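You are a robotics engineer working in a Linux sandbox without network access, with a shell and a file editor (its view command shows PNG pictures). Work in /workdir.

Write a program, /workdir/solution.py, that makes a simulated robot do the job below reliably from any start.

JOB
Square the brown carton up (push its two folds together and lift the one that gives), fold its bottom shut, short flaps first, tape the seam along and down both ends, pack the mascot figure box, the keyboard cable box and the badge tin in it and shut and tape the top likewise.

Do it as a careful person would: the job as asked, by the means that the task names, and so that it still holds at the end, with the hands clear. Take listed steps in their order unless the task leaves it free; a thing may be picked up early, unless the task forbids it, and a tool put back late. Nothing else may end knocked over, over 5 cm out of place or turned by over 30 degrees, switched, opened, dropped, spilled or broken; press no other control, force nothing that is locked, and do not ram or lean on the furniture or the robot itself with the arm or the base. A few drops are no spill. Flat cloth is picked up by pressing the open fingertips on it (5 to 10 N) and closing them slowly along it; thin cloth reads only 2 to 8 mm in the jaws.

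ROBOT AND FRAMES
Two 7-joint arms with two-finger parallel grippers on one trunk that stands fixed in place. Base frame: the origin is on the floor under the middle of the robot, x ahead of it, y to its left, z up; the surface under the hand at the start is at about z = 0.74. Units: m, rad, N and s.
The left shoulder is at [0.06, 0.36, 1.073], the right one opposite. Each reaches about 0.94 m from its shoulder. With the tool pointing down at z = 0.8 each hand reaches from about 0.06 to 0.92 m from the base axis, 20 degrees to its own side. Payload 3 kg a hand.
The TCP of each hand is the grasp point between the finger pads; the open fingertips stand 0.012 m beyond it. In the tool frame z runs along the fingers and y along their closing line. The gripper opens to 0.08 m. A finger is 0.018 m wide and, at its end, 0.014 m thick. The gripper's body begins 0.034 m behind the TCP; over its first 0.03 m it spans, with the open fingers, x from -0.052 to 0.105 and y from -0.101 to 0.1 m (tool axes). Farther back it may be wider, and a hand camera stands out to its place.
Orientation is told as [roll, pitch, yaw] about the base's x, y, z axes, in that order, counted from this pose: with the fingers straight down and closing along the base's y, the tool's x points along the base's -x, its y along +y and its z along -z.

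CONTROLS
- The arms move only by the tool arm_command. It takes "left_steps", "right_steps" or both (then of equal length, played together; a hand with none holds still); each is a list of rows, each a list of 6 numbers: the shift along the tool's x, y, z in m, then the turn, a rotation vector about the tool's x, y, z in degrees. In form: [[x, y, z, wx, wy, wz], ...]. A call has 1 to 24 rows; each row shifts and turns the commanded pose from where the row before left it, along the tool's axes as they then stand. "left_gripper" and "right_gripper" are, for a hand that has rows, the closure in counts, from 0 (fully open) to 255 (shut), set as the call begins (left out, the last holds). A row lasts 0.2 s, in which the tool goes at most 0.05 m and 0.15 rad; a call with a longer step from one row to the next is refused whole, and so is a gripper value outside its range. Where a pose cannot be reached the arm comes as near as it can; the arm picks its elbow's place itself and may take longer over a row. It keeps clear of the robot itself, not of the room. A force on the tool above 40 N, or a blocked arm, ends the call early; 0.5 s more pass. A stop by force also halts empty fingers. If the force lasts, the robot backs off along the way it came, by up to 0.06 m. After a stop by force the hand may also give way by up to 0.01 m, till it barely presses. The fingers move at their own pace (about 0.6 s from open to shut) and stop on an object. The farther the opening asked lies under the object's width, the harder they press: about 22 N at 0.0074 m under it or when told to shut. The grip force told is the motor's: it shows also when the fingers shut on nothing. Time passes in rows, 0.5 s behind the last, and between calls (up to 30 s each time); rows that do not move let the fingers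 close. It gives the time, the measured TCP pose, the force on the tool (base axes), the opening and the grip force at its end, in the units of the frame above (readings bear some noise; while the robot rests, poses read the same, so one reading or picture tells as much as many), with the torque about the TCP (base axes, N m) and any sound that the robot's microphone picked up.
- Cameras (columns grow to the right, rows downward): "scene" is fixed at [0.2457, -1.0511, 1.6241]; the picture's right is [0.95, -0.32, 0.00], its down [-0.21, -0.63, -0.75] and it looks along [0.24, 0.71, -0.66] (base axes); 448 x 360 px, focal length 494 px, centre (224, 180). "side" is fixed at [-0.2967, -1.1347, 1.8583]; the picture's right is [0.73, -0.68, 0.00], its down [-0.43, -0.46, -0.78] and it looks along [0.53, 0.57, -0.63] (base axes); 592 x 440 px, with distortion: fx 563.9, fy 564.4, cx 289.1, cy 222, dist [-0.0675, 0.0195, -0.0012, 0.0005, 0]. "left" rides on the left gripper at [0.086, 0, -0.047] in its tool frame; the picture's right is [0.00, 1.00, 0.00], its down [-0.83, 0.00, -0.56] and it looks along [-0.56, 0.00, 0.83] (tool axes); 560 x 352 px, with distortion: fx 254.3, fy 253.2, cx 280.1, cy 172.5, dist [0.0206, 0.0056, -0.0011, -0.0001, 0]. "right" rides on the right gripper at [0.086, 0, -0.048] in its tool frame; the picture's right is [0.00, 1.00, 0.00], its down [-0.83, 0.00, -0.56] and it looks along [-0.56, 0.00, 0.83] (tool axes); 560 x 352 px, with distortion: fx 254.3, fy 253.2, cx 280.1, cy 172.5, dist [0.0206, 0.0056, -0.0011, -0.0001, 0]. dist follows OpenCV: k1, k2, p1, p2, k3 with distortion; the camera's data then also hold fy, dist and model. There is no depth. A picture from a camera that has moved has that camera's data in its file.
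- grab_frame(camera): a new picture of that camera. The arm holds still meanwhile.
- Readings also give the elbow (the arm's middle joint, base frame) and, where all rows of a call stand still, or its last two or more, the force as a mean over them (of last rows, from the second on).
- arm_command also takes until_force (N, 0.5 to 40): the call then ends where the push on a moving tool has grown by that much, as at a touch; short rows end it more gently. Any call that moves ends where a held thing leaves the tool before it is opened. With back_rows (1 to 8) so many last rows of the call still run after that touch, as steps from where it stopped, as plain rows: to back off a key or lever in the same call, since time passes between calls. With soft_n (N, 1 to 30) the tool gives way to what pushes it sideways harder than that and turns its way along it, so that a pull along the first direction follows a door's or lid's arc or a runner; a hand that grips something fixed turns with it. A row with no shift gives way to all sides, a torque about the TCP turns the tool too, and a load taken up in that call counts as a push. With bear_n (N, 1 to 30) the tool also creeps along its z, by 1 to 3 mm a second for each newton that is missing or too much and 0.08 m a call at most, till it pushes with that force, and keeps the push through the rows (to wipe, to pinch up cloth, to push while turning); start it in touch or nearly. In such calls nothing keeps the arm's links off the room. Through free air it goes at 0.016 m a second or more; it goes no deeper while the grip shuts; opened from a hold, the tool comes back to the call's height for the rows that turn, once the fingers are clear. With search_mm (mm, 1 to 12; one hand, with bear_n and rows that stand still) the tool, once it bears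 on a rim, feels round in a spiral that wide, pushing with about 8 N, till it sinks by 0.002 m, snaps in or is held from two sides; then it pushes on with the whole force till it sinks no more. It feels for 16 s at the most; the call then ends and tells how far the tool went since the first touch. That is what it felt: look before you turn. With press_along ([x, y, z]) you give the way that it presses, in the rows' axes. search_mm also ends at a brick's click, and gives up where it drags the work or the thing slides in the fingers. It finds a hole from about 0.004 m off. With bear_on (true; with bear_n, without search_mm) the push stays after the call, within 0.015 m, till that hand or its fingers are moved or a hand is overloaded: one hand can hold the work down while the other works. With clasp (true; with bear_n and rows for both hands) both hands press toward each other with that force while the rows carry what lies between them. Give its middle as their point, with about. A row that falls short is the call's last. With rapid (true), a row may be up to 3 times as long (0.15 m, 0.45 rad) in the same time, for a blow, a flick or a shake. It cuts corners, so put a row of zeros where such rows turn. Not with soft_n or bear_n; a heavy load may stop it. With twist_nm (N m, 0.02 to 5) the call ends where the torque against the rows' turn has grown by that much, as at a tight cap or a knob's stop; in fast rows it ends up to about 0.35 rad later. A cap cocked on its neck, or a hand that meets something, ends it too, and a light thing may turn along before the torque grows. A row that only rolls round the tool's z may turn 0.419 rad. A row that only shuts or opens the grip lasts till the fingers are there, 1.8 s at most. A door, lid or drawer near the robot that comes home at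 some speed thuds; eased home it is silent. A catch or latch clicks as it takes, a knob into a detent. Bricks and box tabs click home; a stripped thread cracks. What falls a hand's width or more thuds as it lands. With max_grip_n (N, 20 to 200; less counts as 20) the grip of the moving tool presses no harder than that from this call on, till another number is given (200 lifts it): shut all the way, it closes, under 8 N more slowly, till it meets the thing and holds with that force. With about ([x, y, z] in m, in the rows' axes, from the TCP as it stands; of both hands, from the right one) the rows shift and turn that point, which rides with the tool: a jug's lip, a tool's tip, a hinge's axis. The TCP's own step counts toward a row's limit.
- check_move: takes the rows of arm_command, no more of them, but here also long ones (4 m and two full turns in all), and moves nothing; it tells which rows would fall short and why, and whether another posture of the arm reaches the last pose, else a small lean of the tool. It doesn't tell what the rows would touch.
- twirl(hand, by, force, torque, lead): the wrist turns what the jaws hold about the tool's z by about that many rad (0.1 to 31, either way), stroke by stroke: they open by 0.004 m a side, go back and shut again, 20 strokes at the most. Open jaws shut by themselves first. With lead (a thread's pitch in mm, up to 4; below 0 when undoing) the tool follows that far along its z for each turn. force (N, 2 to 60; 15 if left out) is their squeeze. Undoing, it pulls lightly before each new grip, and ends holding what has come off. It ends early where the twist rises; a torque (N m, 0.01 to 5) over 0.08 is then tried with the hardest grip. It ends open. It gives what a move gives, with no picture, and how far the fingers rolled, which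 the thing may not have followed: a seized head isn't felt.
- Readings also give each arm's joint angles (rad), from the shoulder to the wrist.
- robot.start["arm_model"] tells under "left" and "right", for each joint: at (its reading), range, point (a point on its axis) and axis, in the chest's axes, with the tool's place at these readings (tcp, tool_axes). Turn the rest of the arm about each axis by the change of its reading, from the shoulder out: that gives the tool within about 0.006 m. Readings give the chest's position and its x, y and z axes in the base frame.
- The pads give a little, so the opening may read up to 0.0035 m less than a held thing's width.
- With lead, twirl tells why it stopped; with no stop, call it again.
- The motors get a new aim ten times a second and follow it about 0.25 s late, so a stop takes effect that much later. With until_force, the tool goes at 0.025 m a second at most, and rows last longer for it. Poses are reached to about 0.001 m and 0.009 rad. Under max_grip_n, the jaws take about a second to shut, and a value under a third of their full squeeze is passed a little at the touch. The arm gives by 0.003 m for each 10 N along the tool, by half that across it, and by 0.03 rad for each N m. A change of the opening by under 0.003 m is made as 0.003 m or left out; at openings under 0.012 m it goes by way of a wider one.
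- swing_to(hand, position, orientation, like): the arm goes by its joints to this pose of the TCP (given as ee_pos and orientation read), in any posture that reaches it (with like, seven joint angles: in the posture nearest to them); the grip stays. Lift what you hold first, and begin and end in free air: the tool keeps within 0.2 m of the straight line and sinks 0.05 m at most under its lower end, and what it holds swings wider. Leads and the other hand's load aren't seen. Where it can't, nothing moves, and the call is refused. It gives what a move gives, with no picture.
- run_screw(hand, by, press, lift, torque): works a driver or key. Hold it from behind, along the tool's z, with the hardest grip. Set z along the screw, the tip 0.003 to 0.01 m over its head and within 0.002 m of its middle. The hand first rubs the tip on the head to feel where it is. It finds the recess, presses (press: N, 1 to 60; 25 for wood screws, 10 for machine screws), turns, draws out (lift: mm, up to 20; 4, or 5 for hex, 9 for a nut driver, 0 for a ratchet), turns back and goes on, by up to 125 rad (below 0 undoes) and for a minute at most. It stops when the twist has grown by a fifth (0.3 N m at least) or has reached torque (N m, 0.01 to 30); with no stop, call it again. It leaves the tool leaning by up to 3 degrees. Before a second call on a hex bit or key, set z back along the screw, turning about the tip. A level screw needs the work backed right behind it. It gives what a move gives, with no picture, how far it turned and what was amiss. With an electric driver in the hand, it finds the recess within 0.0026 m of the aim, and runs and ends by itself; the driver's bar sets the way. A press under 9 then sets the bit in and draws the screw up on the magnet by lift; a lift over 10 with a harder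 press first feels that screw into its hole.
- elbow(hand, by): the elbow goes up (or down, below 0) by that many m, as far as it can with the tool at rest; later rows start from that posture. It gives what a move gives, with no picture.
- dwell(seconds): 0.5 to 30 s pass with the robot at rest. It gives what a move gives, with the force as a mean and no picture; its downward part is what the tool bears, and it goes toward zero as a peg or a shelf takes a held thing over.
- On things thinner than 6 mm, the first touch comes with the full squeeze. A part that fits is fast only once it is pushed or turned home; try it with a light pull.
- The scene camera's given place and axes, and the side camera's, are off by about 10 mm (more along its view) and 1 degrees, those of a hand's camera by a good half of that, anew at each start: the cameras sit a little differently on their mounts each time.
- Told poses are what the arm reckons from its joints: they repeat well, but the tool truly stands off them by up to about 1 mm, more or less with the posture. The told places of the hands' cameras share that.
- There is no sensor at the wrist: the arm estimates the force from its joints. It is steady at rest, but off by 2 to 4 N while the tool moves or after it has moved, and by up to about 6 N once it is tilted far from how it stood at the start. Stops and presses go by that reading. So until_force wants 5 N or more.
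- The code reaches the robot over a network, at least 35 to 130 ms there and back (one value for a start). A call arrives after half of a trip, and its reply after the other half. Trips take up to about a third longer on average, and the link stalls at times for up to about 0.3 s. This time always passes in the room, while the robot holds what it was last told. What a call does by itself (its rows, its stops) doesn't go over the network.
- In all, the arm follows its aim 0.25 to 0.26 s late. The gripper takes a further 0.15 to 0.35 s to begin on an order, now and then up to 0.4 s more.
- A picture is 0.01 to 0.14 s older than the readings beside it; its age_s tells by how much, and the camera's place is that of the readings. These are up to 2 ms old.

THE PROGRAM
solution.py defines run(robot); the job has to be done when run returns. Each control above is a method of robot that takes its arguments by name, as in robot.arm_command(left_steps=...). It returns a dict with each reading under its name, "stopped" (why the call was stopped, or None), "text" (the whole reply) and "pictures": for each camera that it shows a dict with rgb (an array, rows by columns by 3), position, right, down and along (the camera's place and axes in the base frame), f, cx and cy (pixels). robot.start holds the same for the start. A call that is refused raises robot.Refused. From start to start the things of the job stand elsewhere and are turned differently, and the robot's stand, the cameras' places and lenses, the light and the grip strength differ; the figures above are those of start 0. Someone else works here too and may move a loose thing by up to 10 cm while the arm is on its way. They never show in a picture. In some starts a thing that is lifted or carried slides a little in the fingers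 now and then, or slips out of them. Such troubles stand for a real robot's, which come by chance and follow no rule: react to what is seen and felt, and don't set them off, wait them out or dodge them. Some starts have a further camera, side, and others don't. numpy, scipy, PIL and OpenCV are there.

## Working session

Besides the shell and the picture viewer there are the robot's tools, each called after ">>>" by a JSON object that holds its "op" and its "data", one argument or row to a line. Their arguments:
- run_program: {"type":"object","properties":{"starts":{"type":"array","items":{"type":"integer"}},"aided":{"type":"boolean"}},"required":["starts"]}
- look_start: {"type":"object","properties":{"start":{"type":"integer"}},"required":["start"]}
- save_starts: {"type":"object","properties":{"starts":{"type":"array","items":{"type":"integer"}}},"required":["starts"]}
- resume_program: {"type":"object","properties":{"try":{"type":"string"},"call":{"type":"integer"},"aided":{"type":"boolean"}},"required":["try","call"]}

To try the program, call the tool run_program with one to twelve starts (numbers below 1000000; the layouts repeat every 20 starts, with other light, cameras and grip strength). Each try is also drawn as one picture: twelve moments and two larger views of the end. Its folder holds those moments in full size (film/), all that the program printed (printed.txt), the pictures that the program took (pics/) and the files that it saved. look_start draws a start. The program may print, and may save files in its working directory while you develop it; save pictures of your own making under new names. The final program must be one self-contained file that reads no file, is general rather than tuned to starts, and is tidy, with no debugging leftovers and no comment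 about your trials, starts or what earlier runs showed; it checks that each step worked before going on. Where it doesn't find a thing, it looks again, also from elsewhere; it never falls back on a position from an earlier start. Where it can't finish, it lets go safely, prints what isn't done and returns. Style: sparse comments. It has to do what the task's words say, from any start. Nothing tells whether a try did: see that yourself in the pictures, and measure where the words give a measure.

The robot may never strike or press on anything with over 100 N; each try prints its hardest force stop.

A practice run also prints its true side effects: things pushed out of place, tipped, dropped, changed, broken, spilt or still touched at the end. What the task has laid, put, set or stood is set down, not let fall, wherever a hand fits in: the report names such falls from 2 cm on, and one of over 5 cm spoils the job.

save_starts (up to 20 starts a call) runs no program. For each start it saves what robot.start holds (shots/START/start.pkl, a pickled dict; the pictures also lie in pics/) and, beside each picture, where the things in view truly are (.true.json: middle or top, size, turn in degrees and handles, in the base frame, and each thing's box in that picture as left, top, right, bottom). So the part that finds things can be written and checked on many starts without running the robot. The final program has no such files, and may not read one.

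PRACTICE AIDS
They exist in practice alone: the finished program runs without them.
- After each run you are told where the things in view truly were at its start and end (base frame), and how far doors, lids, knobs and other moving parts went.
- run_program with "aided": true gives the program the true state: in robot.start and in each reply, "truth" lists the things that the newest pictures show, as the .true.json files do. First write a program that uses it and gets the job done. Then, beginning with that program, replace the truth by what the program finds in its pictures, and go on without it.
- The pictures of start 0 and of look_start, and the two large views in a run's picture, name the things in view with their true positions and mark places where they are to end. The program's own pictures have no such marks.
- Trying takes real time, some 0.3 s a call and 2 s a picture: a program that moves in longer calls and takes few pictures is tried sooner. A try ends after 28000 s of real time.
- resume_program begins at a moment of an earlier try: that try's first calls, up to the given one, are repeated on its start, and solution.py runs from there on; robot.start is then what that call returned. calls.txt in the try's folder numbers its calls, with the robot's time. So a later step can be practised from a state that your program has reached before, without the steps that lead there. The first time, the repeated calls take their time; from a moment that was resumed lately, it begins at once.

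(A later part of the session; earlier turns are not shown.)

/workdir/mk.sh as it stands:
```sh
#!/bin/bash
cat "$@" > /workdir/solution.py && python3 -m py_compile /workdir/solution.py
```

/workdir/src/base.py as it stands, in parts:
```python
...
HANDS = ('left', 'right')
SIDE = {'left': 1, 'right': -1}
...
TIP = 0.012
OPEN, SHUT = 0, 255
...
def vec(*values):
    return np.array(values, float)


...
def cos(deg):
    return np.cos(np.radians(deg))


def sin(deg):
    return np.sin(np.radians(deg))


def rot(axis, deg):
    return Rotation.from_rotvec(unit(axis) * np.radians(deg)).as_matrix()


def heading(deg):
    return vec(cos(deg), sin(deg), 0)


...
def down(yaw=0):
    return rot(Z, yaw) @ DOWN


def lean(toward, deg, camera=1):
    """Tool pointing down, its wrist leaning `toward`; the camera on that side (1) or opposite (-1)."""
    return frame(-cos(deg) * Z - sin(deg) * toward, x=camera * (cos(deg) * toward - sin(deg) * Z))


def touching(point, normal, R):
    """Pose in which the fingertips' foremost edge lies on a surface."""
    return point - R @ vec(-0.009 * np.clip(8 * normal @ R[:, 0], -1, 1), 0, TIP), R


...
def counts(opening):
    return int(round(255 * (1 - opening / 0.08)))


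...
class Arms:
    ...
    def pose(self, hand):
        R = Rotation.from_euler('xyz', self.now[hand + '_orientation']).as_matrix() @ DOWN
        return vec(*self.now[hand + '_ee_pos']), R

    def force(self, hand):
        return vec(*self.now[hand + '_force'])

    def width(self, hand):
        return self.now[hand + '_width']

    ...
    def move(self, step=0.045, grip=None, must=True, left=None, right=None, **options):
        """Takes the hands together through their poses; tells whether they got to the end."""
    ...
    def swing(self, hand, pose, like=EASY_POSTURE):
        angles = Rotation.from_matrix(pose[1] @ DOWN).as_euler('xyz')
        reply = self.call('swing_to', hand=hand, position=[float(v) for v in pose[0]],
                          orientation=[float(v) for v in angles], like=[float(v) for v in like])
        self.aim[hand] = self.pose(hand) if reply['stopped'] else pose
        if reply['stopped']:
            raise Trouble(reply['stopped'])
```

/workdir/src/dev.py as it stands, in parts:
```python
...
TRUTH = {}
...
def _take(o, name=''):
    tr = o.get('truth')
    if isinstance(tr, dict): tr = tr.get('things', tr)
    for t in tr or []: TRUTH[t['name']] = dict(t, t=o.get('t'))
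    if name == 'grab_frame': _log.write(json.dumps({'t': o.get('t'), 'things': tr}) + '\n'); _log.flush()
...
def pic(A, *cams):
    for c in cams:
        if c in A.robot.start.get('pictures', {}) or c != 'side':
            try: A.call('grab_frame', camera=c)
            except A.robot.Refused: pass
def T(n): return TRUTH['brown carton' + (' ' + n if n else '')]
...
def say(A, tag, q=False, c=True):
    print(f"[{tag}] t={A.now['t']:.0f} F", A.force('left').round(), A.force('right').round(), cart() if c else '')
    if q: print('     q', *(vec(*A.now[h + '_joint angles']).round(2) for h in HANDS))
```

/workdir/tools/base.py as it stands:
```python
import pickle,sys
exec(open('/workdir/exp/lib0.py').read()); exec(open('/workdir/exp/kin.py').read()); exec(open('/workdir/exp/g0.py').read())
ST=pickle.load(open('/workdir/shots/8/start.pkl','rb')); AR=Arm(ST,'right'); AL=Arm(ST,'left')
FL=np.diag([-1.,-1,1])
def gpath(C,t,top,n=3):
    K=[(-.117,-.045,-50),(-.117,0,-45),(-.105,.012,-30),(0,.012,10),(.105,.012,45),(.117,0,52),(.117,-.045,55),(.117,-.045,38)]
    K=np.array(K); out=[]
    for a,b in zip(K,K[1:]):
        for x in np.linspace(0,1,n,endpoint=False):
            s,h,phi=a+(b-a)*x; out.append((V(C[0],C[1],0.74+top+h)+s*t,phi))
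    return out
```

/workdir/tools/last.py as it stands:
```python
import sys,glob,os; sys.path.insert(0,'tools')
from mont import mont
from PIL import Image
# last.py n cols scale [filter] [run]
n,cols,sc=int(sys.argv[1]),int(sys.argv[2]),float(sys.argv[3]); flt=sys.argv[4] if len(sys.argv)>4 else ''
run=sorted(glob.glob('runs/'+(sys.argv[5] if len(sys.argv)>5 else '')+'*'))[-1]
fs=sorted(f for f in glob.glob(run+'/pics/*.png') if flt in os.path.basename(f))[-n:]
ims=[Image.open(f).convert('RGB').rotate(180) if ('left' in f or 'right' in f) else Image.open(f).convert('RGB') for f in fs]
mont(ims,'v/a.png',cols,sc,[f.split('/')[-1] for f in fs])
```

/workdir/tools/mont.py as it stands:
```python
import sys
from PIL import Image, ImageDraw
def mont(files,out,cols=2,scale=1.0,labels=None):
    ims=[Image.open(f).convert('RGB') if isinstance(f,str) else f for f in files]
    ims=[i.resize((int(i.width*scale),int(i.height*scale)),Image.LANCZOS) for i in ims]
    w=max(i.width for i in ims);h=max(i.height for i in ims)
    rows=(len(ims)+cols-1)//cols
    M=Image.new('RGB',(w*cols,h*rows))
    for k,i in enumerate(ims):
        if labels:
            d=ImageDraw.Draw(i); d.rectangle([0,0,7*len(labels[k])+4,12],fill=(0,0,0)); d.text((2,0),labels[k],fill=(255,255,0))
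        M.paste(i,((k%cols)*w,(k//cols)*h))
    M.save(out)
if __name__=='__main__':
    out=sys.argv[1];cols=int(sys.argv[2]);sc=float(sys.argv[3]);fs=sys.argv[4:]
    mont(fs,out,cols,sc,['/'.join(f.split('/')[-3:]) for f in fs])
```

View /workdir/v/a.png

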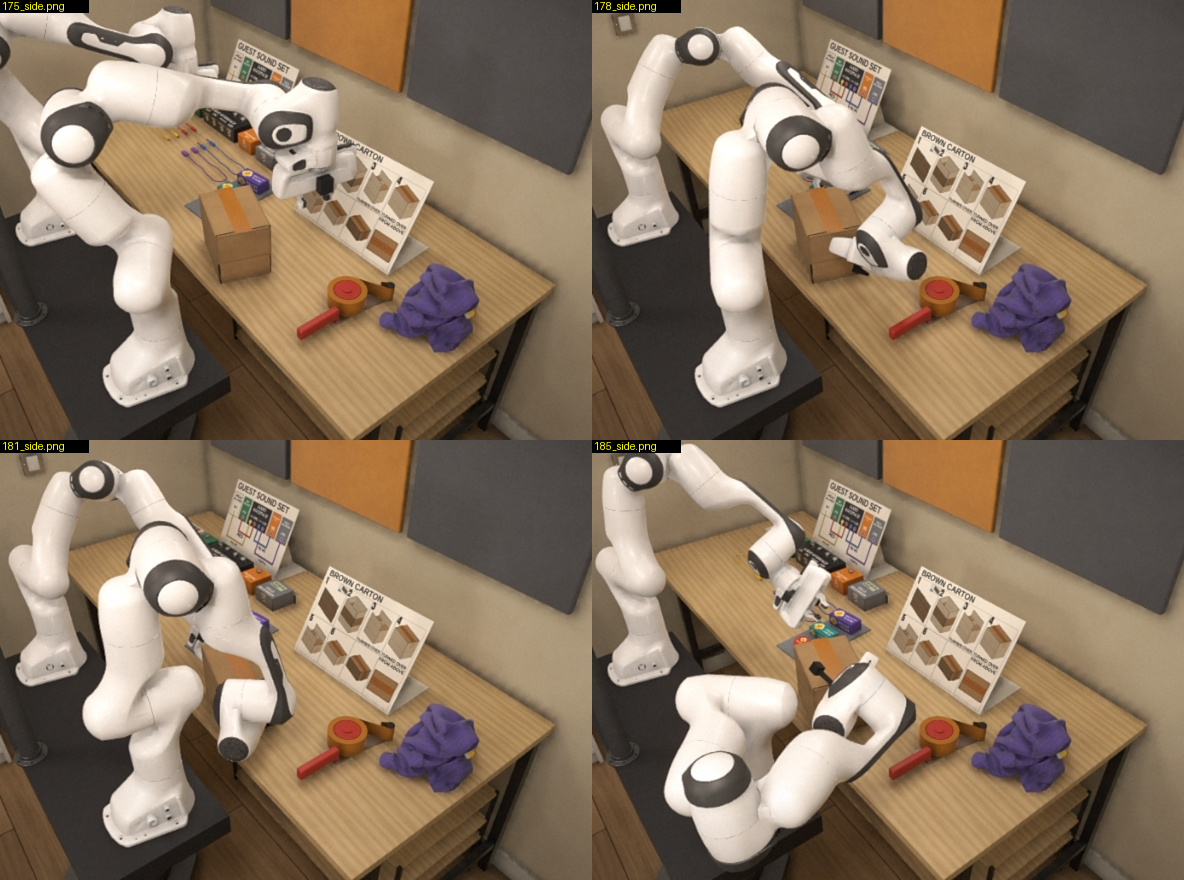

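```bash
cd /workdir; cat > exp/f1.py <<'E'
def quarter(A, c, e, corners, h0, kappa, to):
    f = np.cross(e, Z)
    RR = lean(rot(Z, 12) @ -e, 70, -1); corner = vec(0.009, 0.014 * np.sign(RR[:, 1] @ e), TIP)
    def hands(P, turn, gl, gr=None):
        K = rot(-e, turn - kappa); gr = gl if gr is None else gr
        return {'left': touching(P + (0.1086 + gl) * e, e, K @ lean(e, 66, -1)), 'right': (P - (0.1086 + gr) * e - RR @ corner, RR)}
    def play(S, **kw): A.move(**{h: [s[h] for s in S] for h in HANDS}, **kw)
    def rep(tag):
        print(tag, [round(A.force(h) @ e) for h in HANDS], (A.aim['left'][1].T @ vec(*A.now['left_wrist_torque'])).round(2), T('')['centre'], T('')['yaw'], T('')['tilt'], A.width('left'))
    P = c + (0.74 + h0) * Z; G = -0.006
    depth = lambda t: max(-(a * sin(t) + b * cos(t)) for a, b in corners)
    play([hands(P + 0.10 * Z, 0, 0.035), hands(P, 0, 0.025)], grip={'left': counts(0.06), 'right': SHUT}); say(A, 'beside', q=True, c=False); pic(A, 'side'); rep('b')
    play([hands(P, 0, 0.006, 0.012), hands(P, 0, -0.004, 0.012), hands(P, 0, G - 0.004, G + 0.004)], step=0.004); rep('clasp')
    P = P - 0.004 * e; c = c - 0.004 * e
    play([hands(P + 0.012 * Z, 0, G)], step=0.006); rep('up')
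    for t0 in (0, 30, 60):
        play([hands(c + (to - c) * min(1, t / 45) + (0.74 + depth(t) + 0.012) * Z, t, G) for t in range(t0 + 6, t0 + 31, 6)], step=0.03); rep(t0 + 30)
    say(A, 'turned', q=True, c=False); pic(A, 'side')
    Q = to + (0.74 + depth(90)) * Z
    play([hands(Q, 90, G), hands(Q, 90, 0.004)], step=0.004); rep('set')
    play([hands(Q, 90, 0.03), hands(Q + 0.12 * Z, 90, 0.045)]); pic(A, 'side'); rep('off')
def run(robot):
    A = Arms(robot); _take(robot.start)
    C = vec(0.420, -0.131, 0); e = heading(72); f = np.cross(e, Z)
    for h, s in SIDE.items():
        A.swing(h, (vec(0.45, -0.15 + s * 0.3, 1.12), down(0)))
    A.move(left=(A.aim['left'][0], down(70)), right=(A.aim['right'][0], down(-100))); pic(A, 'side')
    W = 0.0786
    to = vec(0.45, -0.16, 0)
    quarter(A, C + 0.03 * f, e, [(a - 0.03, b - 0.127) for a in (-W, W) for b in (0, 0.18)], 0.127, 35, to)
    if T('')['tilt'] == 90: return
    back = to - 0.053 * f
    quarter(A, back + 0.068 * f, e, [(a - 0.068, b - W - 0.035) for a in (0, 0.18) for b in (0, 2 * W)], W + 0.035, 58, to - 0.0 * f)
    for n, t in TRUTH.items():
        if 'brown' in n: print(n[6:], t.get('centre', t.get('top')), t.get('pivot', ''), t.get('size', ''))
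    pic(A, 'scene')
E
./mk.sh src/base.py src/dev.py exp/f1.py
```

```text
(no output)
```

>>> {"op": "resume_program", "data": {
  "try": "035_start8",
  "call": 131,
  "aided": true
}}

```text
start 8: the program crashed; ended at 223 s after 10 calls; force stops 1, the hardest at 40 N; side effects: none; picture: runs/039_start8/film.png
truly, at the start (base frame, m): mascot figure box middle [0.667, 0.139, 0.767], turned -80.0 degrees; brown carton inside top [0.367, -0.13, 0.818], turned -76.0 degrees; keyboard cable box middle [0.573, 0.13, 0.762], turned -84.0 degrees; badge tin middle [0.478, 0.12, 0.761], turned -84.0 degrees; prize board middle [0.573, 0.13, 0.743], turned -84.0 degrees; brown carton back top flap middle [0.533, -0.243, 0.751], turned to 0.0 degrees (shut 90.0, open 0.0); brown carton back wall middle [0.447, -0.264, 0.751], turned to 178.0 degrees (shut 90.0, open 0.0); brown carton left top flap middle [0.485, -0.069, 0.748], turned to 0.0 degrees (shut 90.0, open 0.0); purple lead middle [0.605, 0.345, 0.743]; brown carton front top flap middle [0.496, -0.097, 0.742], turned to 0.0 degrees (shut 90.0, open 0.0); brown carton back bottom flap middle [0.361, -0.286, 0.751], turned to 0.0 degrees (shut 90.0, open 0.0); brown carton right bottom flap middle [0.372, -0.314, 0.744], turned to -0.0 degrees (shut 90.0, open 0.0); brown carton left wall middle [0.403, -0.09, 0.748], turned to 2.0 degrees (shut 90.0, open 0.0); blue lead middle [0.684, 0.345, 0.743]; red tape gun middle [0.513, -0.494, 0.769], turned 0.0 degrees; carton leaflet middle [0.805, -0.258, 0.873], turned -87.0 degrees
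truly, at the end (base frame, m): brown carton middle [0.327, -0.133, 0.866], turned -100.0 degrees; mascot figure box middle [0.667, 0.139, 0.767], turned -80.0 degrees; brown carton inside top [0.403, -0.146, 0.911], turned -100.0 degrees; keyboard cable box middle [0.573, 0.13, 0.762], turned -84.0 degrees; brown carton right wall middle [0.384, -0.253, 0.866], turned to 88.9 degrees (shut 90.0, open 0.0); brown carton right bottom flap middle [0.391, -0.216, 0.913], turned to 89.9 degrees (shut 90.0, open 0.0); brown carton left bottom flap middle [0.414, -0.08, 0.913], turned to 89.9 degrees (shut 90.0, open 0.0); brown carton left wall middle [0.422, -0.043, 0.866], turned to 88.9 degrees (shut 90.0, open 0.0); brown carton back bottom flap middle [0.44, -0.156, 0.917], turned to 90.2 degrees (shut 90.0, open 0.0); brown carton back wall middle [0.478, -0.163, 0.866], turned to 91.1 degrees (shut 90.0, open 0.0); brown carton right top flap middle [0.384, -0.253, 0.782], turned to -0.0 degrees (shut 90.0, open 0.0); brown carton front bottom flap middle [0.365, -0.14, 0.917], turned to 90.3 degrees (shut 90.0, open 0.0); brown carton left top flap middle [0.422, -0.043, 0.782], turned to 0.0 degrees (shut 90.0, open 0.0); brown carton front top flap middle [0.327, -0.133, 0.778], turned to -0.7 degrees (shut 90.0, open 0.0); prize board middle [0.573, 0.13, 0.743], turned -84.0 degrees; red tape gun middle [0.514, -0.492, 0.769], turned 0.0 degrees
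truly, parts that move: brown carton back top flap turns from 90 (shut) to 0 (open) degrees: 0 at the start, 0 to 1.4 on the way, 1.1 at the end; brown carton back wall turns from 90 (shut) to 0 (open) degrees: 178 at the start, 91.1 to 178 on the way, 91.1 at the end; brown carton left top flap turns from 90 (shut) to 0 (open) degrees: 0 at the start, 0 to 0 on the way, 0 at the end; brown carton front top flap turns from 90 (shut) to 0 (open) degrees: 0 at the start, -0.7 to 1.4 on the way, -0.7 at the end; brown carton back bottom flap turns from 90 (shut) to 0 (open) degrees: 0 at the start, 0 to 90.3 on the way, 90.2 at the end; brown carton right bottom flap turns from 90 (shut) to 0 (open) degrees: -0 at the start, -0 to 90 on the way, 89.9 at the end; brown carton left wall turns from 90 (shut) to 0 (open) degrees: 2 at the start, 2 to 88.9 on the way, 88.9 at the end; brown carton left bottom flap turns from 90 (shut) to 0 (open) degrees: 90 at the start, 89.9 to 90 on the way, 89.9 at the end
[beside] t=215 F [-3.  1. -0.] [2. 2. 1.] 
     q [-0.1   0.68  0.52  2.    0.99  1.15  1.31] [-0.23  0.19 -0.04  2.73  1.33  1.28  0.23]
b [0, 2] [ 0.48  0.31 -0.02] [0.347, -0.108, 0.866] -108.0 90 0.0601
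clasp [11, -10] [-0.03  0.36  0.07] [0.343, -0.111, 0.866] -107.0 90 0.0601
up [12, -11] [0.1  0.27 0.08] [0.343, -0.111, 0.866] -106.0 90 0.0601
30 [9, -8] [ 0.38  0.11 -0.05] [0.342, -0.117, 0.868] -108.0 90 0.0597
Traceback (most recent call last):
  File "solution.py", line 226, in run
    quarter(A, C + 0.03 * f, e, [(a - 0.03, b - 0.127) for a in (-W, W) for b in (0, 0.18)], 0.127, 35, to)
    ~~~~~~~^^^^^^^^^^^^^^^^^^^^^^^^^^^^^^^^^^^^^^^^^^^^^^^^^^^^^^^^^^^^^^^^^^^^^^^^^^^^^^^^^^^^^^^^^^^^^^^^
  File "solution.py", line 213, in quarter
    play([hands(c + (to - c) * min(1, t / 45) + (0.74 + depth(t) + 0.012) * Z, t, G) for t in range(t0 + 6, t0 + 31, 6)], step=0.03); rep(t0 + 30)
    ~~~~^^^^^^^^^^^^^^^^^^^^^^^^^^^^^^^^^^^^^^^^^^^^^^^^^^^^^^^^^^^^^^^^^^^^^^^^^^^^^^^^^^^^^^^^^^^^^^^^^^^^^^^^^^^^^^^^^^^^^^^^^^^^
  File "solution.py", line 203, in play
    def play(S, **kw): A.move(**{h: [s[h] for s in S] for h in HANDS}, **kw)
                       ~~~~~~^^^^^^^^^^^^^^^^^^^^^^^^^^^^^^^^^^^^^^^^^^^^^^^
  File "solution.py", line 149, in move
    raise Trouble(why)
<run_path>.Trouble: stopped in row 5 (left hand): the force on the tool passed its limit at 40 N (the readings are from after the stop); the commanded pose is now the measured one
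```

```bash
cd /workdir; ls runs/039_start8 runs/039_start8/film; tail -12 runs/039_start8/calls.txt | cut -c1-260
```

```text
runs/039_start8:
calls.txt
film
film.png
pics
printed.txt
solution.py
truth.jsonl

runs/039_start8/film:
00_202s.png
01_202s.png
02_202s.png
03_215s.png
04_215s.png
05_215s.png
06_215s.png
07_215s.png
08_215s.png
09_223s.png
10_223s.png
11_223s.png
130 201.8 s grab_frame
131 202.0 s grab_frame
132 206.7 s swing_to
133 208.2 s swing_to
134 211.5 s arm_command
135 211.6 s grab_frame
136 214.9 s arm_command
137 215.0 s grab_frame
138 218.1 s arm_command
139 219.1 s arm_command
140 220.8 s arm_command
141 222.5 s arm_command
```

View /workdir/runs/039_start8/film.png

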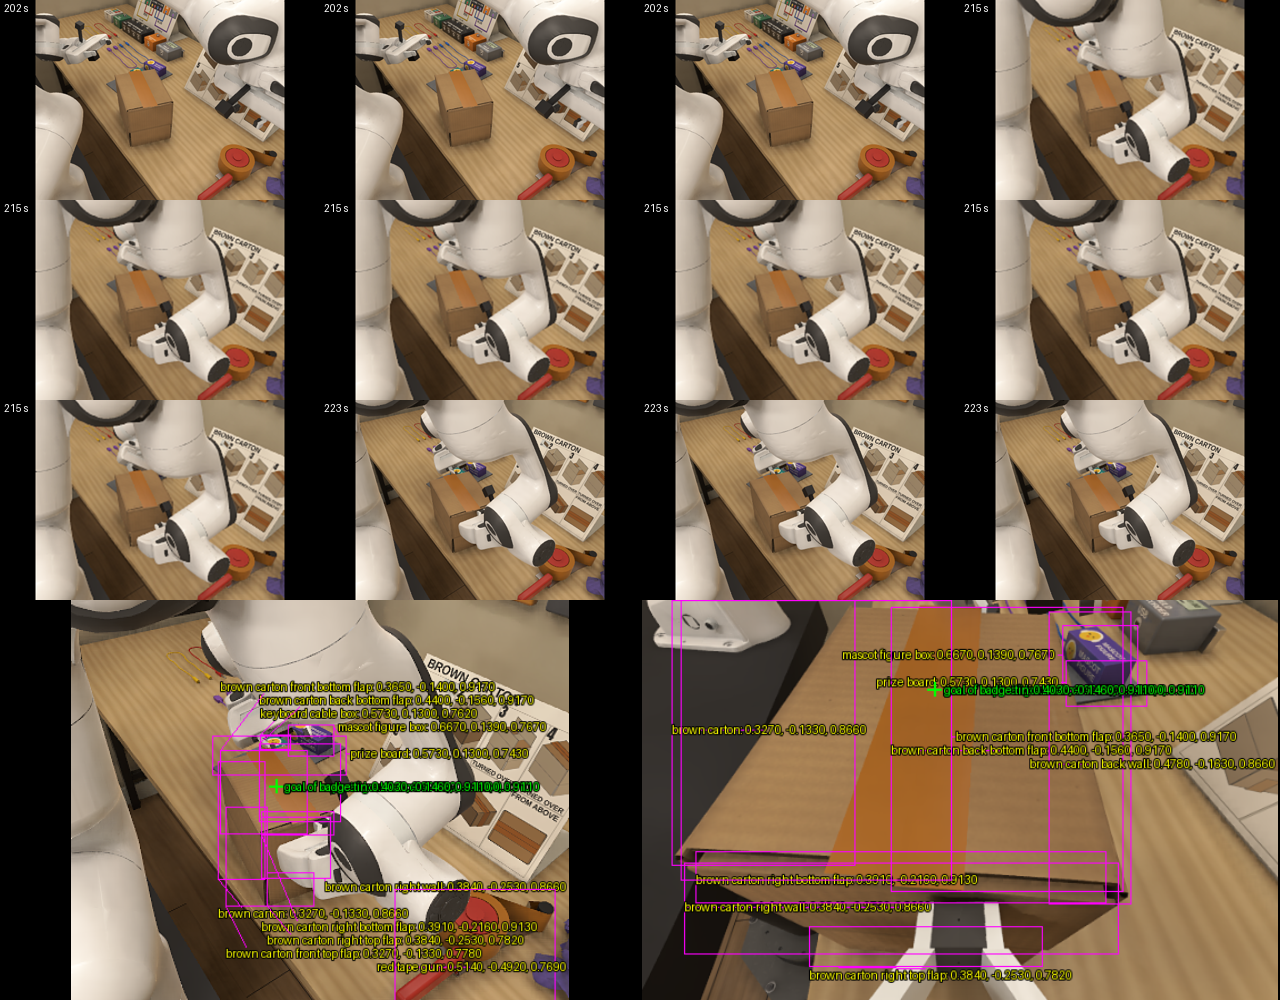

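```bash
cd /workdir; cat > exp/f2.py <<'E'
def run(robot):
    A = Arms(robot); _take(robot.start)
    C = vec(0.420, -0.131, 0); e = heading(72); f = np.cross(e, Z); B = np.array([e, f, Z])
    for h, s in SIDE.items():
        A.swing(h, (vec(0.45, -0.15 + s * 0.3, 1.12), down(0)))
    A.move(left=(A.aim['left'][0], down(70)), right=(A.aim['right'][0], down(-100))); pic(A, 'side')
    def hands(P, g, tau): return {h: touching(P + s * (0.1086 + g) * e, s * e, lean(s * e, tau, -1)) for h, s in SIDE.items()}
    def play(S, **kw): A.move(**{h: [s[h] for s in S] for h in HANDS}, **kw)
    def rep(tag):
        print(tag, *[(B @ A.force(h)).round(1) for h in HANDS], 'err', *[(B @ (A.pose(h)[0] - A.aim[h][0]) * 1000).round(1) for h in HANDS], T('')['centre'], T('')['yaw'], T('')['tilt'])
    P = C + 0.86 * Z
    play([hands(P + 0.1 * Z, 0.035, 60), hands(P, 0.02, 60)], grip={h: counts(0.06) for h in HANDS}); rep('free')
    play([hands(P + 0.012 * Z, 0.02, 60)], step=0.006); rep('free up')
    play([hands(P, 0.02, 60)], step=0.006); rep('free down')
    for tau in (60, 76):
      for g in (-0.004, -0.008, -0.012):
        play([hands(P, 0.004, tau)]); play([hands(P, g, tau)], step=0.004); rep(f'clasp {tau} {g}')
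        play([hands(P + 0.012 * Z, g, tau)], step=0.006); rep('  up')
        play([hands(P - 0.004 * Z, g, tau)], step=0.006); rep('  down')
    pic(A, 'side')
E
./mk.sh src/base.py src/dev.py exp/f2.py
```

```text
(no output)
```

>>> {"op": "resume_program", "data": {
  "try": "035_start8",
  "call": 131,
  "aided": true
}}

```text
start 8: the program ran to its end; ended at 244 s after 32 calls; force stops 0; side effects: prize carton right is still touched; prize carton left is still touched; picture: runs/040_start8/film.png
truly, at the start (base frame, m): mascot figure box middle [0.667, 0.139, 0.767], turned -80.0 degrees; brown carton inside top [0.367, -0.13, 0.818], turned -76.0 degrees; keyboard cable box middle [0.573, 0.13, 0.762], turned -84.0 degrees; badge tin middle [0.478, 0.12, 0.761], turned -84.0 degrees; prize board middle [0.573, 0.13, 0.743], turned -84.0 degrees; brown carton back top flap middle [0.533, -0.243, 0.751], turned to 0.0 degrees (shut 90.0, open 0.0); brown carton back wall middle [0.447, -0.264, 0.751], turned to 178.0 degrees (shut 90.0, open 0.0); brown carton left top flap middle [0.485, -0.069, 0.748], turned to 0.0 degrees (shut 90.0, open 0.0); purple lead middle [0.605, 0.345, 0.743]; brown carton front top flap middle [0.496, -0.097, 0.742], turned to 0.0 degrees (shut 90.0, open 0.0); brown carton back bottom flap middle [0.361, -0.286, 0.751], turned to 0.0 degrees (shut 90.0, open 0.0); brown carton right bottom flap middle [0.372, -0.314, 0.744], turned to -0.0 degrees (shut 90.0, open 0.0); brown carton left wall middle [0.403, -0.09, 0.748], turned to 2.0 degrees (shut 90.0, open 0.0); blue lead middle [0.684, 0.345, 0.743]; red tape gun middle [0.513, -0.494, 0.769], turned 0.0 degrees; carton leaflet middle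 [0.805, -0.258, 0.873], turned -87.0 degrees
truly, at the end (base frame, m): brown carton middle [0.35, -0.106, 0.866], turned -107.0 degrees; mascot figure box middle [0.667, 0.139, 0.767], turned -80.0 degrees; brown carton inside top [0.423, -0.128, 0.911], turned -107.0 degrees; brown carton left wall middle [0.455, -0.028, 0.866], turned to 88.9 degrees (shut 90.0, open 0.0); brown carton right wall middle [0.391, -0.232, 0.866], turned to 88.9 degrees (shut 90.0, open 0.0); brown carton right top flap middle [0.391, -0.232, 0.781], turned to -0.0 degrees (shut 90.0, open 0.0); brown carton left top flap middle [0.455, -0.028, 0.781], turned to 0.0 degrees (shut 90.0, open 0.0); brown carton left bottom flap middle [0.443, -0.064, 0.913], turned to 89.9 degrees (shut 90.0, open 0.0); brown carton right bottom flap middle [0.403, -0.196, 0.913], turned to 89.9 degrees (shut 90.0, open 0.0); brown carton front bottom flap middle [0.386, -0.117, 0.917], turned to 90.2 degrees (shut 90.0, open 0.0); brown carton back bottom flap middle [0.459, -0.143, 0.917], turned to 90.1 degrees (shut 90.0, open 0.0); brown carton back wall middle [0.496, -0.154, 0.866], turned to 91.2 degrees (shut 90.0, open 0.0); brown carton front top flap middle [0.35, -0.106, 0.778], turned to -0.3 degrees (shut 90.0, open 0.0); prize board middle [0.573, 0.13, 0.743], turned -84.0 degrees; red tape gun middle [0.514, -0.492, 0.769], turned 0.0 degrees; carton leaflet middle [0.805, -0.258, 0.873], turned -87.0 degrees
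truly, parts that move: brown carton back top flap turns from 90 (shut) to 0 (open) degrees: 0 at the start, 0 to 1.9 on the way, 1.6 at the end; brown carton back wall turns from 90 (shut) to 0 (open) degrees: 178 at the start, 91.1 to 178 on the way, 91.2 at the end; brown carton left top flap turns from 90 (shut) to 0 (open) degrees: 0 at the start, 0 to 0 on the way, 0 at the end; brown carton front top flap turns from 90 (shut) to 0 (open) degrees: 0 at the start, -0.3 to 1.4 on the way, -0.3 at the end; brown carton back bottom flap turns from 90 (shut) to 0 (open) degrees: 0 at the start, 0 to 90.3 on the way, 90.1 at the end; brown carton right bottom flap turns from 90 (shut) to 0 (open) degrees: -0 at the start, -0 to 90 on the way, 89.9 at the end; brown carton left wall turns from 90 (shut) to 0 (open) degrees: 2 at the start, 2 to 88.9 on the way, 88.9 at the end; brown carton left bottom flap turns from 90 (shut) to 0 (open) degrees: 90 at the start, 89.9 to 90 on the way, 89.9 at the end
free [-0.5 -2.7 -0.5] [0.4 0.9 2.3] err [-0.2 -0.4 -0.1] [ 0.1 -0.4 -0. ] [0.347, -0.108, 0.866] -108.0 90
free up [ 0.7 -1.1 -2. ] [2.4 2.2 0.2] err [ 0.3  0.2 -0. ] [ 0.4 -0.3 -0. ] [0.347, -0.108, 0.866] -108.0 90
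free down [-0.5 -1.5 -1.8] [2.5 1.9 1.1] err [ 0.3 -0.4  0.6] [-0.2 -0.5  0.5] [0.347, -0.108, 0.866] -108.0 90
clasp 60 -0.004 [ 8.9 -1.3 -2.3] [-10.4   1.9  -0.2] err [ 4.6  1.1 -0.1] [-3.5  0.  -0.2] [0.346, -0.106, 0.866] -107.0 90
  up [10.4 -1.2  0. ] [-9.1  2.4 -2.1] err [ 4.7  0.8 -0.7] [-3.6 -0.   0.4] [0.346, -0.106, 0.866] -107.0 90
  down [ 8.6 -1.8  1.3] [-7.9  3.6  1.7] err [4.7 1.2 0.5] [-3.4 -0.1  0.2] [0.346, -0.106, 0.866] -107.0 90
clasp 60 -0.008 [19.1 -2.7  0.4] [-19.5   1.1   0.8] err [ 9.8  2.  -0.4] [-6.3 -0.3  0.4] [0.346, -0.105, 0.866] -107.0 90
  up [18.5 -0.9 -0.3] [-17.1   1.8  -2.7] err [ 9.8  1.7 -0.7] [-6.4 -0.  -0.6] [0.346, -0.105, 0.866] -107.0 90
  down [17.5 -1.8  0. ] [-18.1   0.9   1.5] err [ 9.3  1.9 -0.2] [-6.7 -0.6 -0.1] [0.346, -0.105, 0.866] -107.0 90
clasp 60 -0.012 [27.  -1.7 -0.4] [-28.3   2.6   0.3] err [14.4  3.4 -0. ] [-9.4 -0.3 -0.1] [0.346, -0.105, 0.866] -107.0 90
  up [27.3 -0.7 -0.2] [-26.9   0.7  -1.2] err [14.3  2.3 -0.3] [-9.6  0.  -0.3] [0.347, -0.105, 0.866] -107.0 90
  down [28.5 -0.4  0.8] [-26.9   2.6   0.6] err [14.6  3.1  0.2] [-9.2 -0.3 -0.3] [0.347, -0.104, 0.866] -107.0 90
clasp 76 -0.004 [ 9.7 -2.1  0.4] [-9.3  2.3  1.1] err [4.7 0.4 0.2] [-3.9  0.3 -0.1] [0.347, -0.107, 0.866] -107.0 90
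  up [ 9.5 -4.1 -3.8] [-8.5  1.3 -0.9] err [ 4.7  0.7 -1. ] [-3.7  0.2 -0.7] [0.347, -0.106, 0.878] -107.0 90
  down [11.  -3.   7.7] [-11.7  -0.2  10.4] err [4.6 1.3 2.2] [-3.6  0.8  2.4] [0.347, -0.107, 0.866] -107.0 90
clasp 76 -0.008 [17.9 -2.9 -0.2] [-18.2   1.9   1.5] err [9.2 1.3 1. ] [-7.   0.7  0.2] [0.348, -0.106, 0.866] -107.0 90
  up [19.5 -2.2 -2.8] [-19.8   3.3   1.4] err [ 9.8  2.1 -0.6] [-6.7  1.  -0.6] [0.348, -0.106, 0.877] -107.0 90
  down [19.  -4.1 13. ] [-20.7   3.   14.8] err [9.2 1.7 4.9] [-6.7  1.3  3.3] [0.348, -0.106, 0.866] -107.0 90
clasp 76 -0.012 [25.5 -3.9  2.9] [-28.5   4.1   1. ] err [13.2  2.3  0.5] [-10.5   1.1  -0.1] [0.35, -0.106, 0.866] -107.0 90
  up [26.  -2.6 -1.2] [-25.7   3.8   0.1] err [14.   2.6 -0.8] [-10.1   1.3  -0.9] [0.35, -0.105, 0.877] -107.0 90
  down [27.9 -4.  15.8] [-26.8   2.9  15.6] err [13.6  2.8  4.6] [-10.1   1.6   3.7] [0.35, -0.106, 0.866] -107.0 90
```

```bash
cd /workdir
cat > exp/f2.py <<'E'
def run(robot):
    A = Arms(robot); _take(robot.start)
    C = vec(0.420, -0.131, 0); e = heading(73); f = np.cross(e, Z); B = np.array([e, f, Z])
    for h, s in SIDE.items():
        A.swing(h, (vec(0.45, -0.15 + s * 0.3, 1.12), down(0)))
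    A.move(left=(A.aim['left'][0], down(70)), right=(A.aim['right'][0], down(-100))); pic(A, 'side')
    def hands(P, g, tau, yaw):
        out = {}
        for h, s in SIDE.items():
            R = lean(rot(Z, -s * yaw) @ e * s, tau, -1)
            out[h] = (P + s * (0.1086 + g) * e - R @ vec(0.009, 0.014 * np.clip(-s * 50 * R[:, 1] @ e, -1, 1), TIP), R)
        return out
    def play(S, **kw): A.move(**{h: [s[h] for s in S] for h in HANDS}, **kw)
    def rep(tag):
        print(tag, *[(B @ A.force(h)).round() for h in HANDS], 'err', *[(B @ (A.pose(h)[0] - A.aim[h][0]) * 1000).round(1) for h in HANDS], T('')['centre'][2], T('')['yaw'])
    P = C + 0.865 * Z
    play([hands(P + 0.1 * Z, 0.035, 60, 0), hands(P, 0.02, 60, 0)], grip={h: SHUT for h in HANDS})
    for tau, yaw in ((64, 0), (67, 0), (70, 0), (73, 0), (76, 0), (76, 4), (76, 8), (76, 14), (82, 14), (82, 22), (50, 0), (40, 0)):
        g = -0.005
        play([hands(P, 0.005, tau, yaw)]); play([hands(P, g, tau, yaw), hands(P - 0.004 * Z, g, tau, yaw)], step=0.004); rep(f'{tau} {yaw}')
        play([hands(P, 0.005, tau, yaw)])
    play([hands(P, 0.03, 76, 0)])
E
./mk.sh src/base.py src/dev.py exp/f2.py
```

```text
(no output)
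```

>>> {"op": "resume_program", "data": {
  "try": "035_start8",
  "call": 131,
  "aided": true
}}

```text
start 8: the program ran to its end; ended at 255 s after 42 calls; force stops 0; side effects: none; picture: runs/041_start8/film.png
truly, at the start (base frame, m): mascot figure box middle [0.667, 0.139, 0.767], turned -80.0 degrees; brown carton inside top [0.367, -0.13, 0.818], turned -76.0 degrees; keyboard cable box middle [0.573, 0.13, 0.762], turned -84.0 degrees; badge tin middle [0.478, 0.12, 0.761], turned -84.0 degrees; prize board middle [0.573, 0.13, 0.743], turned -84.0 degrees; brown carton back top flap middle [0.533, -0.243, 0.751], turned to 0.0 degrees (shut 90.0, open 0.0); brown carton back wall middle [0.447, -0.264, 0.751], turned to 178.0 degrees (shut 90.0, open 0.0); brown carton left top flap middle [0.485, -0.069, 0.748], turned to 0.0 degrees (shut 90.0, open 0.0); purple lead middle [0.605, 0.345, 0.743]; brown carton front top flap middle [0.496, -0.097, 0.742], turned to 0.0 degrees (shut 90.0, open 0.0); brown carton back bottom flap middle [0.361, -0.286, 0.751], turned to 0.0 degrees (shut 90.0, open 0.0); brown carton right bottom flap middle [0.372, -0.314, 0.744], turned to -0.0 degrees (shut 90.0, open 0.0); brown carton left wall middle [0.403, -0.09, 0.748], turned to 2.0 degrees (shut 90.0, open 0.0); blue lead middle [0.684, 0.345, 0.743]; red tape gun middle [0.513, -0.494, 0.769], turned 0.0 degrees; carton leaflet middle [0.805, -0.258, 0.873], turned -87.0 degrees
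truly, at the end (base frame, m): brown carton middle [0.348, -0.109, 0.866], turned -106.0 degrees; mascot figure box middle [0.667, 0.139, 0.767], turned -80.0 degrees; brown carton inside top [0.422, -0.13, 0.911], turned -106.0 degrees; keyboard cable box middle [0.573, 0.13, 0.762], turned -84.0 degrees; brown carton left wall middle [0.451, -0.028, 0.866], turned to 88.8 degrees (shut 90.0, open 0.0); brown carton right wall middle [0.392, -0.234, 0.866], turned to 88.8 degrees (shut 90.0, open 0.0); brown carton right top flap middle [0.392, -0.234, 0.782], turned to -0.0 degrees (shut 90.0, open 0.0); brown carton left top flap middle [0.451, -0.028, 0.782], turned to 0.0 degrees (shut 90.0, open 0.0); brown carton left bottom flap middle [0.44, -0.065, 0.913], turned to 89.9 degrees (shut 90.0, open 0.0); brown carton right bottom flap middle [0.403, -0.197, 0.913], turned to 89.9 degrees (shut 90.0, open 0.0); brown carton front bottom flap middle [0.385, -0.119, 0.917], turned to 90.2 degrees (shut 90.0, open 0.0); brown carton back bottom flap middle [0.458, -0.143, 0.917], turned to 90.1 degrees (shut 90.0, open 0.0); brown carton back wall middle [0.495, -0.153, 0.866], turned to 91.2 degrees (shut 90.0, open 0.0); brown carton front top flap middle [0.348, -0.109, 0.778], turned to 0.3 degrees (shut 90.0, open 0.0); prize board middle [0.573, 0.13, 0.743], turned -84.0 degrees; red tape gun middle [0.514, -0.492, 0.769], turned 0.0 degrees
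truly, parts that move: brown carton back top flap turns from 90 (shut) to 0 (open) degrees: 0 at the start, 0 to 2.1 on the way, 0.9 at the end; brown carton back wall turns from 90 (shut) to 0 (open) degrees: 178 at the start, 91.1 to 178 on the way, 91.2 at the end; brown carton left top flap turns from 90 (shut) to 0 (open) degrees: 0 at the start, 0 to 0 on the way, 0 at the end; brown carton front top flap turns from 90 (shut) to 0 (open) degrees: 0 at the start, -0.2 to 1.4 on the way, 0.3 at the end; brown carton back bottom flap turns from 90 (shut) to 0 (open) degrees: 0 at the start, 0 to 90.3 on the way, 90.1 at the end; brown carton right bottom flap turns from 90 (shut) to 0 (open) degrees: -0 at the start, -0 to 90 on the way, 89.9 at the end; brown carton left wall turns from 90 (shut) to 0 (open) degrees: 2 at the start, 2 to 88.9 on the way, 88.8 at the end; brown carton left bottom flap turns from 90 (shut) to 0 (open) degrees: 90 at the start, 89.9 to 90 on the way, 89.9 at the end
64 0 [11. -1. -2.] [-10.   0.   1.] err [6.2 1.7 0.1] [-3.9 -0.2  0. ] 0.866 -106.0
67 0 [11. -1. -1.] [-11.   3.   0.] err [ 5.8  1.3 -0.3] [-4.2  0.2  0.3] 0.866 -106.0
70 0 [11. -2.  0.] [-11.   4.   2.] err [ 5.9  1.2 -0.8] [-4.3 -0.1 -0.1] 0.866 -106.0
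73 0 [12. -1.  7.] [-13.   2.   9.] err [5.5 1.4 2.5] [-4.9  1.1  1.9] 0.866 -106.0
76 0 [12. -1.  7.] [-11.   0.  10.] err [6.1 2.1 2.9] [-4.4  0.4  2.2] 0.866 -107.0
76 4 [10. -1.  6.] [-9.  0.  9.] err [5.  1.3 1.7] [-3.9  0.4  2.2] 0.866 -107.0
76 8 [ 9. -2.  6.] [-8.  1. 10.] err [4.3 1.4 2.3] [-3.1  0.6  2.2] 0.866 -107.0
76 14 [10. -3.  7.] [-7.  2. 11.] err [3.4 0.9 3.1] [-2.9  1.   2.4] 0.866 -106.0
82 14 [ 9. -2.  7.] [-8.  4. 11.] err [3.5 1.5 2.8] [-2.3  1.   2.3] 0.866 -106.0
82 22 [ 9. -3.  7.] [-8.  2. 11.] err [3.7 1.  1.8] [-2.7  0.6  2.4] 0.866 -107.0
50 0 [12. -2. -2.] [-12.   1.   2.] err [5.9 1.5 0.2] [-3.9  0.6 -0.2] 0.866 -106.0
40 0 [13. -2. -1.] [-15.  -1.   2.] err [5.7 0.9 0.3] [-4.4  0.2 -0. ] 0.866 -106.0
```

```bash
cd /workdir
sed -i 's/RR = lean(rot(Z, 12) @ -e, 70, -1); corner = vec(0.009, 0.014/RR = lean(rot(Z, 8) @ -e, 77, -1); corner = vec(0.009, 0.008/; s/lean(e, 66, -1)/lean(e, 77, -1)/; s/counts(0.06)/counts(0.05)/; s/G = -0.006/G = -0.005/' exp/f1.py
python3 - <<'E'
s=open('/workdir/exp/f1.py').read()
s=s.replace("quarter(A, back + 0.068 * f, e, [(a - 0.068, b - W - 0.035) for a in (0, 0.18) for b in (0, 2 * W)], W + 0.035, 58, to - 0.0 * f)","quarter(A, back + 0.075 * f, e, [(a - 0.075, b - W - 0.035) for a in (0, 0.18) for b in (0, 2 * W)], W + 0.035, 66, to)")
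s=s.replace("0.127, 35, to","0.127, 45, to").replace("heading(72)","heading(73)")
open('/workdir/exp/f1.py','w').write(s)
E
./mk.sh src/base.py src/dev.py exp/f1.py
```

```text
(no output)
```

>>> {"op": "resume_program", "data": {
  "try": "035_start8",
  "call": 131,
  "aided": true
}}

```text
start 8: the program ran to its end; ended at 245 s after 27 calls; force stops 0; side effects: none; picture: runs/042_start8/film.png
truly, at the start (base frame, m): mascot figure box middle [0.667, 0.139, 0.767], turned -80.0 degrees; brown carton inside top [0.367, -0.13, 0.818], turned -76.0 degrees; keyboard cable box middle [0.573, 0.13, 0.762], turned -84.0 degrees; badge tin middle [0.478, 0.12, 0.761], turned -84.0 degrees; prize board middle [0.573, 0.13, 0.743], turned -84.0 degrees; brown carton back top flap middle [0.533, -0.243, 0.751], turned to 0.0 degrees (shut 90.0, open 0.0); brown carton back wall middle [0.447, -0.264, 0.751], turned to 178.0 degrees (shut 90.0, open 0.0); brown carton left top flap middle [0.485, -0.069, 0.748], turned to 0.0 degrees (shut 90.0, open 0.0); purple lead middle [0.605, 0.345, 0.743]; brown carton front top flap middle [0.496, -0.097, 0.742], turned to 0.0 degrees (shut 90.0, open 0.0); brown carton back bottom flap middle [0.361, -0.286, 0.751], turned to 0.0 degrees (shut 90.0, open 0.0); brown carton right bottom flap middle [0.372, -0.314, 0.744], turned to -0.0 degrees (shut 90.0, open 0.0); brown carton left wall middle [0.403, -0.09, 0.748], turned to 2.0 degrees (shut 90.0, open 0.0); blue lead middle [0.684, 0.345, 0.743]; red tape gun middle [0.513, -0.494, 0.769], turned 0.0 degrees; carton leaflet middle [0.805, -0.258, 0.873], turned -87.0 degrees
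truly, at the end (base frame, m): brown carton middle [0.56, -0.191, 0.792], turned -106.0 degrees; mascot figure box middle [0.667, 0.139, 0.767], turned -80.0 degrees; keyboard cable box middle [0.573, 0.13, 0.762], turned -84.0 degrees; badge tin middle [0.486, 0.136, 0.761], turned -88.0 degrees; brown carton left top flap middle [0.517, -0.068, 0.877], turned to 0.2 degrees (shut 90.0, open 0.0); brown carton right top flap middle [0.456, -0.273, 0.877], turned to 0.1 degrees (shut 90.0, open 0.0); brown carton left wall middle [0.517, -0.068, 0.792], turned to 88.9 degrees (shut 90.0, open 0.0); brown carton right wall middle [0.456, -0.273, 0.792], turned to 88.9 degrees (shut 90.0, open 0.0); brown carton back top flap middle [0.413, -0.15, 0.881], turned to 1.1 degrees (shut 90.0, open 0.0); brown carton front top flap middle [0.56, -0.19, 0.881], turned to 1.3 degrees (shut 90.0, open 0.0); brown carton left bottom flap middle [0.506, -0.104, 0.746], turned to 89.9 degrees (shut 90.0, open 0.0); brown carton back wall middle [0.412, -0.15, 0.792], turned to 91.1 degrees (shut 90.0, open 0.0); prize board middle [0.573, 0.13, 0.743], turned -84.0 degrees; brown carton back bottom flap middle [0.449, -0.16, 0.742], turned to 90.1 degrees (shut 90.0, open 0.0); brown carton front bottom flap middle [0.524, -0.18, 0.742], turned to 90.2 degrees (shut 90.0, open 0.0); red tape gun middle [0.514, -0.492, 0.769], turned 0.0 degrees
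truly, parts that move: brown carton back top flap turns from 90 (shut) to 0 (open) degrees: 0 at the start, 0 to 1.4 on the way, 1.1 at the end; brown carton back wall turns from 90 (shut) to 0 (open) degrees: 178 at the start, 91.1 to 178 on the way, 91.1 at the end; brown carton left top flap turns from 90 (shut) to 0 (open) degrees: 0 at the start, 0 to 0.2 on the way, 0.2 at the end; brown carton front top flap turns from 90 (shut) to 0 (open) degrees: 0 at the start, 0 to 5 on the way, 1.3 at the end; brown carton back bottom flap turns from 90 (shut) to 0 (open) degrees: 0 at the start, 0 to 90.3 on the way, 90.1 at the end; brown carton right bottom flap turns from 90 (shut) to 0 (open) degrees: -0 at the start, -0 to 90 on the way, 89.9 at the end; brown carton left wall turns from 90 (shut) to 0 (open) degrees: 2 at the start, 2 to 88.9 on the way, 88.9 at the end; brown carton left bottom flap turns from 90 (shut) to 0 (open) degrees: 90 at the start, 89.9 to 90 on the way, 89.9 at the end
    q [-0.12  0.72  0.49  2.04  1.18  1.24  1.33] [-0.25  0.27 -0.07  2.7   1.38  1.39  0.17]
b [1, 2] [ 0.16  0.56 -0.13] [0.347, -0.108, 0.866] -108.0 90 0.0498
clasp [12, -12] [-0.22  0.66  0.11] [0.347, -0.109, 0.866] -108.0 90 0.0502
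up [12, -10] [-0.33  0.26  0.13] [0.347, -0.109, 0.878] -108.0 90 0.0502
30 [10, -11] [-0.22  0.23 -0.13] [0.359, -0.124, 0.867] -107.0 64 0.0502
60 [10, -9] [ 0.17  0.09 -0.17] [0.378, -0.137, 0.83] -107.0 47 0.0502
90 [8, -7] [ 0.41 -0.45  0.11] [0.441, -0.155, 0.752] -106.0 7 0.0502
[turned] t=224 F [-0.  9.  0.] [ 0. -8.  3.] 
     q [-0.15  0.72  0.65  2.13  1.57  0.96 -0.44] [-0.24  0.3  -0.05  2.67  1.41  1.39  0.17]
set [-1, 2] [ 0.34 -0.12  0.03] [0.452, -0.158, 0.742] -106.0 0 0.0498
off [-1, 2] [ 0.33 -0.05  0.04] [0.452, -0.158, 0.742] -106.0 0 0.0498
[beside] t=232 F [-1.  0. -1.] [-0.  0.  1.] 
     q [-0.07  0.86  0.48  1.86  1.13  1.3   1.74] [-0.27  0.36 -0.09  2.59  1.34  1.42  0.18]
b [0, 0] [-0.    0.26 -0.01] [0.452, -0.158, 0.742] -106.0 0 0.0498
clasp [9, -10] [0.1  0.29 0.08] [0.452, -0.163, 0.742] -107.0 0 0.0495
up [9, -7] [ 0.19  0.26 -0.  ] [0.452, -0.163, 0.752] -107.0 0 0.0498
30 [10, -11] [ 0.34  0.32 -0.27] [0.494, -0.172, 0.778] -107.0 29 0.0502
60 [8, -6] [ 0.53  0.24 -0.09] [0.523, -0.177, 0.785] -107.0 50 0.0502
90 [9, -9] [ 0.6   0.04 -0.02] [0.559, -0.188, 0.794] -106.0 84 0.0502
[turned] t=241 F [ 2.  9. -2.] [ 0. -9.  2.] 
     q [-0.16  0.82  0.66  2.08  1.46  0.89 -0.06] [-0.24  0.43 -0.05  2.62  1.43  1.38  0.1 ]
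set [-1, 1] [ 0.23 -0.24 -0.06] [0.56, -0.191, 0.792] -106.0 90 0.0498
off [-2, 1] [0.4  0.09 0.01] [0.56, -0.191, 0.792] -106.0 90 0.0498
carton [0.56, -0.191, 0.792]  [0.21, 0.101, 0.004]
carton inside [0.409, -0.15, 0.829]  [0.198, 0.138]
carton left wall [0.517, -0.068, 0.792] [0.444, -0.049, 0.792] 
carton left bottom flap [0.506, -0.104, 0.746] [0.517, -0.068, 0.746] 
carton front bottom flap [0.524, -0.18, 0.742] [0.56, -0.191, 0.742] 
carton left top flap [0.517, -0.068, 0.877] [0.517, -0.068, 0.839] 
carton back bottom flap [0.449, -0.16, 0.742] [0.412, -0.15, 0.742] 
carton front top flap [0.56, -0.19, 0.881] [0.56, -0.191, 0.843] 
carton back wall [0.412, -0.15, 0.792] [0.384, -0.251, 0.792] 
carton right bottom flap [0.466, -0.236, 0.746] [0.456, -0.273, 0.746] 
carton right wall [0.456, -0.273, 0.792] [0.529, -0.291, 0.792] 
carton back top flap [0.413, -0.15, 0.881] [0.412, -0.15, 0.843] 
carton right top flap [0.456, -0.273, 0.877] [0.456, -0.273, 0.839]
```

```bash
cd /workdir
python3 - <<'E'
import json
for l in open('/workdir/runs/042_start8/truth.jsonl'):
    d=json.loads(l); print([(t['centre'],t['yaw']) for t in d['things'] if t['name'] in('badge tin',)])
E
tail -28 runs/042_start8/calls.txt | tr '\n' ';'; python3 tools/last.py 6 3 0.75 side
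```

```text
[]
[]
[([0.478, 0.12, 0.761], -84.0)]
[([0.478, 0.12, 0.761], -84.0)]
[([0.478, 0.12, 0.761], -84.0)]
[]
[([0.486, 0.136, 0.761], -88.0)]
[([0.486, 0.136, 0.761], -88.0)]
131 202.0 s grab_frame;132 206.7 s swing_to;133 208.2 s swing_to;134 211.5 s arm_command;135 211.6 s grab_frame;136 215.3 s arm_command;137 215.4 s grab_frame;138 218.5 s arm_command;139 219.5 s arm_command;140 221.2 s arm_command;141 222.8 s arm_command;142 224.5 s arm_command;143 224.6 s grab_frame;144 226.5 s arm_command;145 227.9 s arm_command;146 228.1 s grab_frame;147 232.1 s arm_command;148 232.3 s grab_frame;149 235.3 s arm_command;150 236.4 s arm_command;151 238.0 s arm_command;152 239.8 s arm_command;153 241.4 s arm_command;154 241.6 s grab_frame;155 243.4 s arm_command;156 244.9 s arm_command;157 245.0 s grab_frame;158 245.3 s grab_frame;
```

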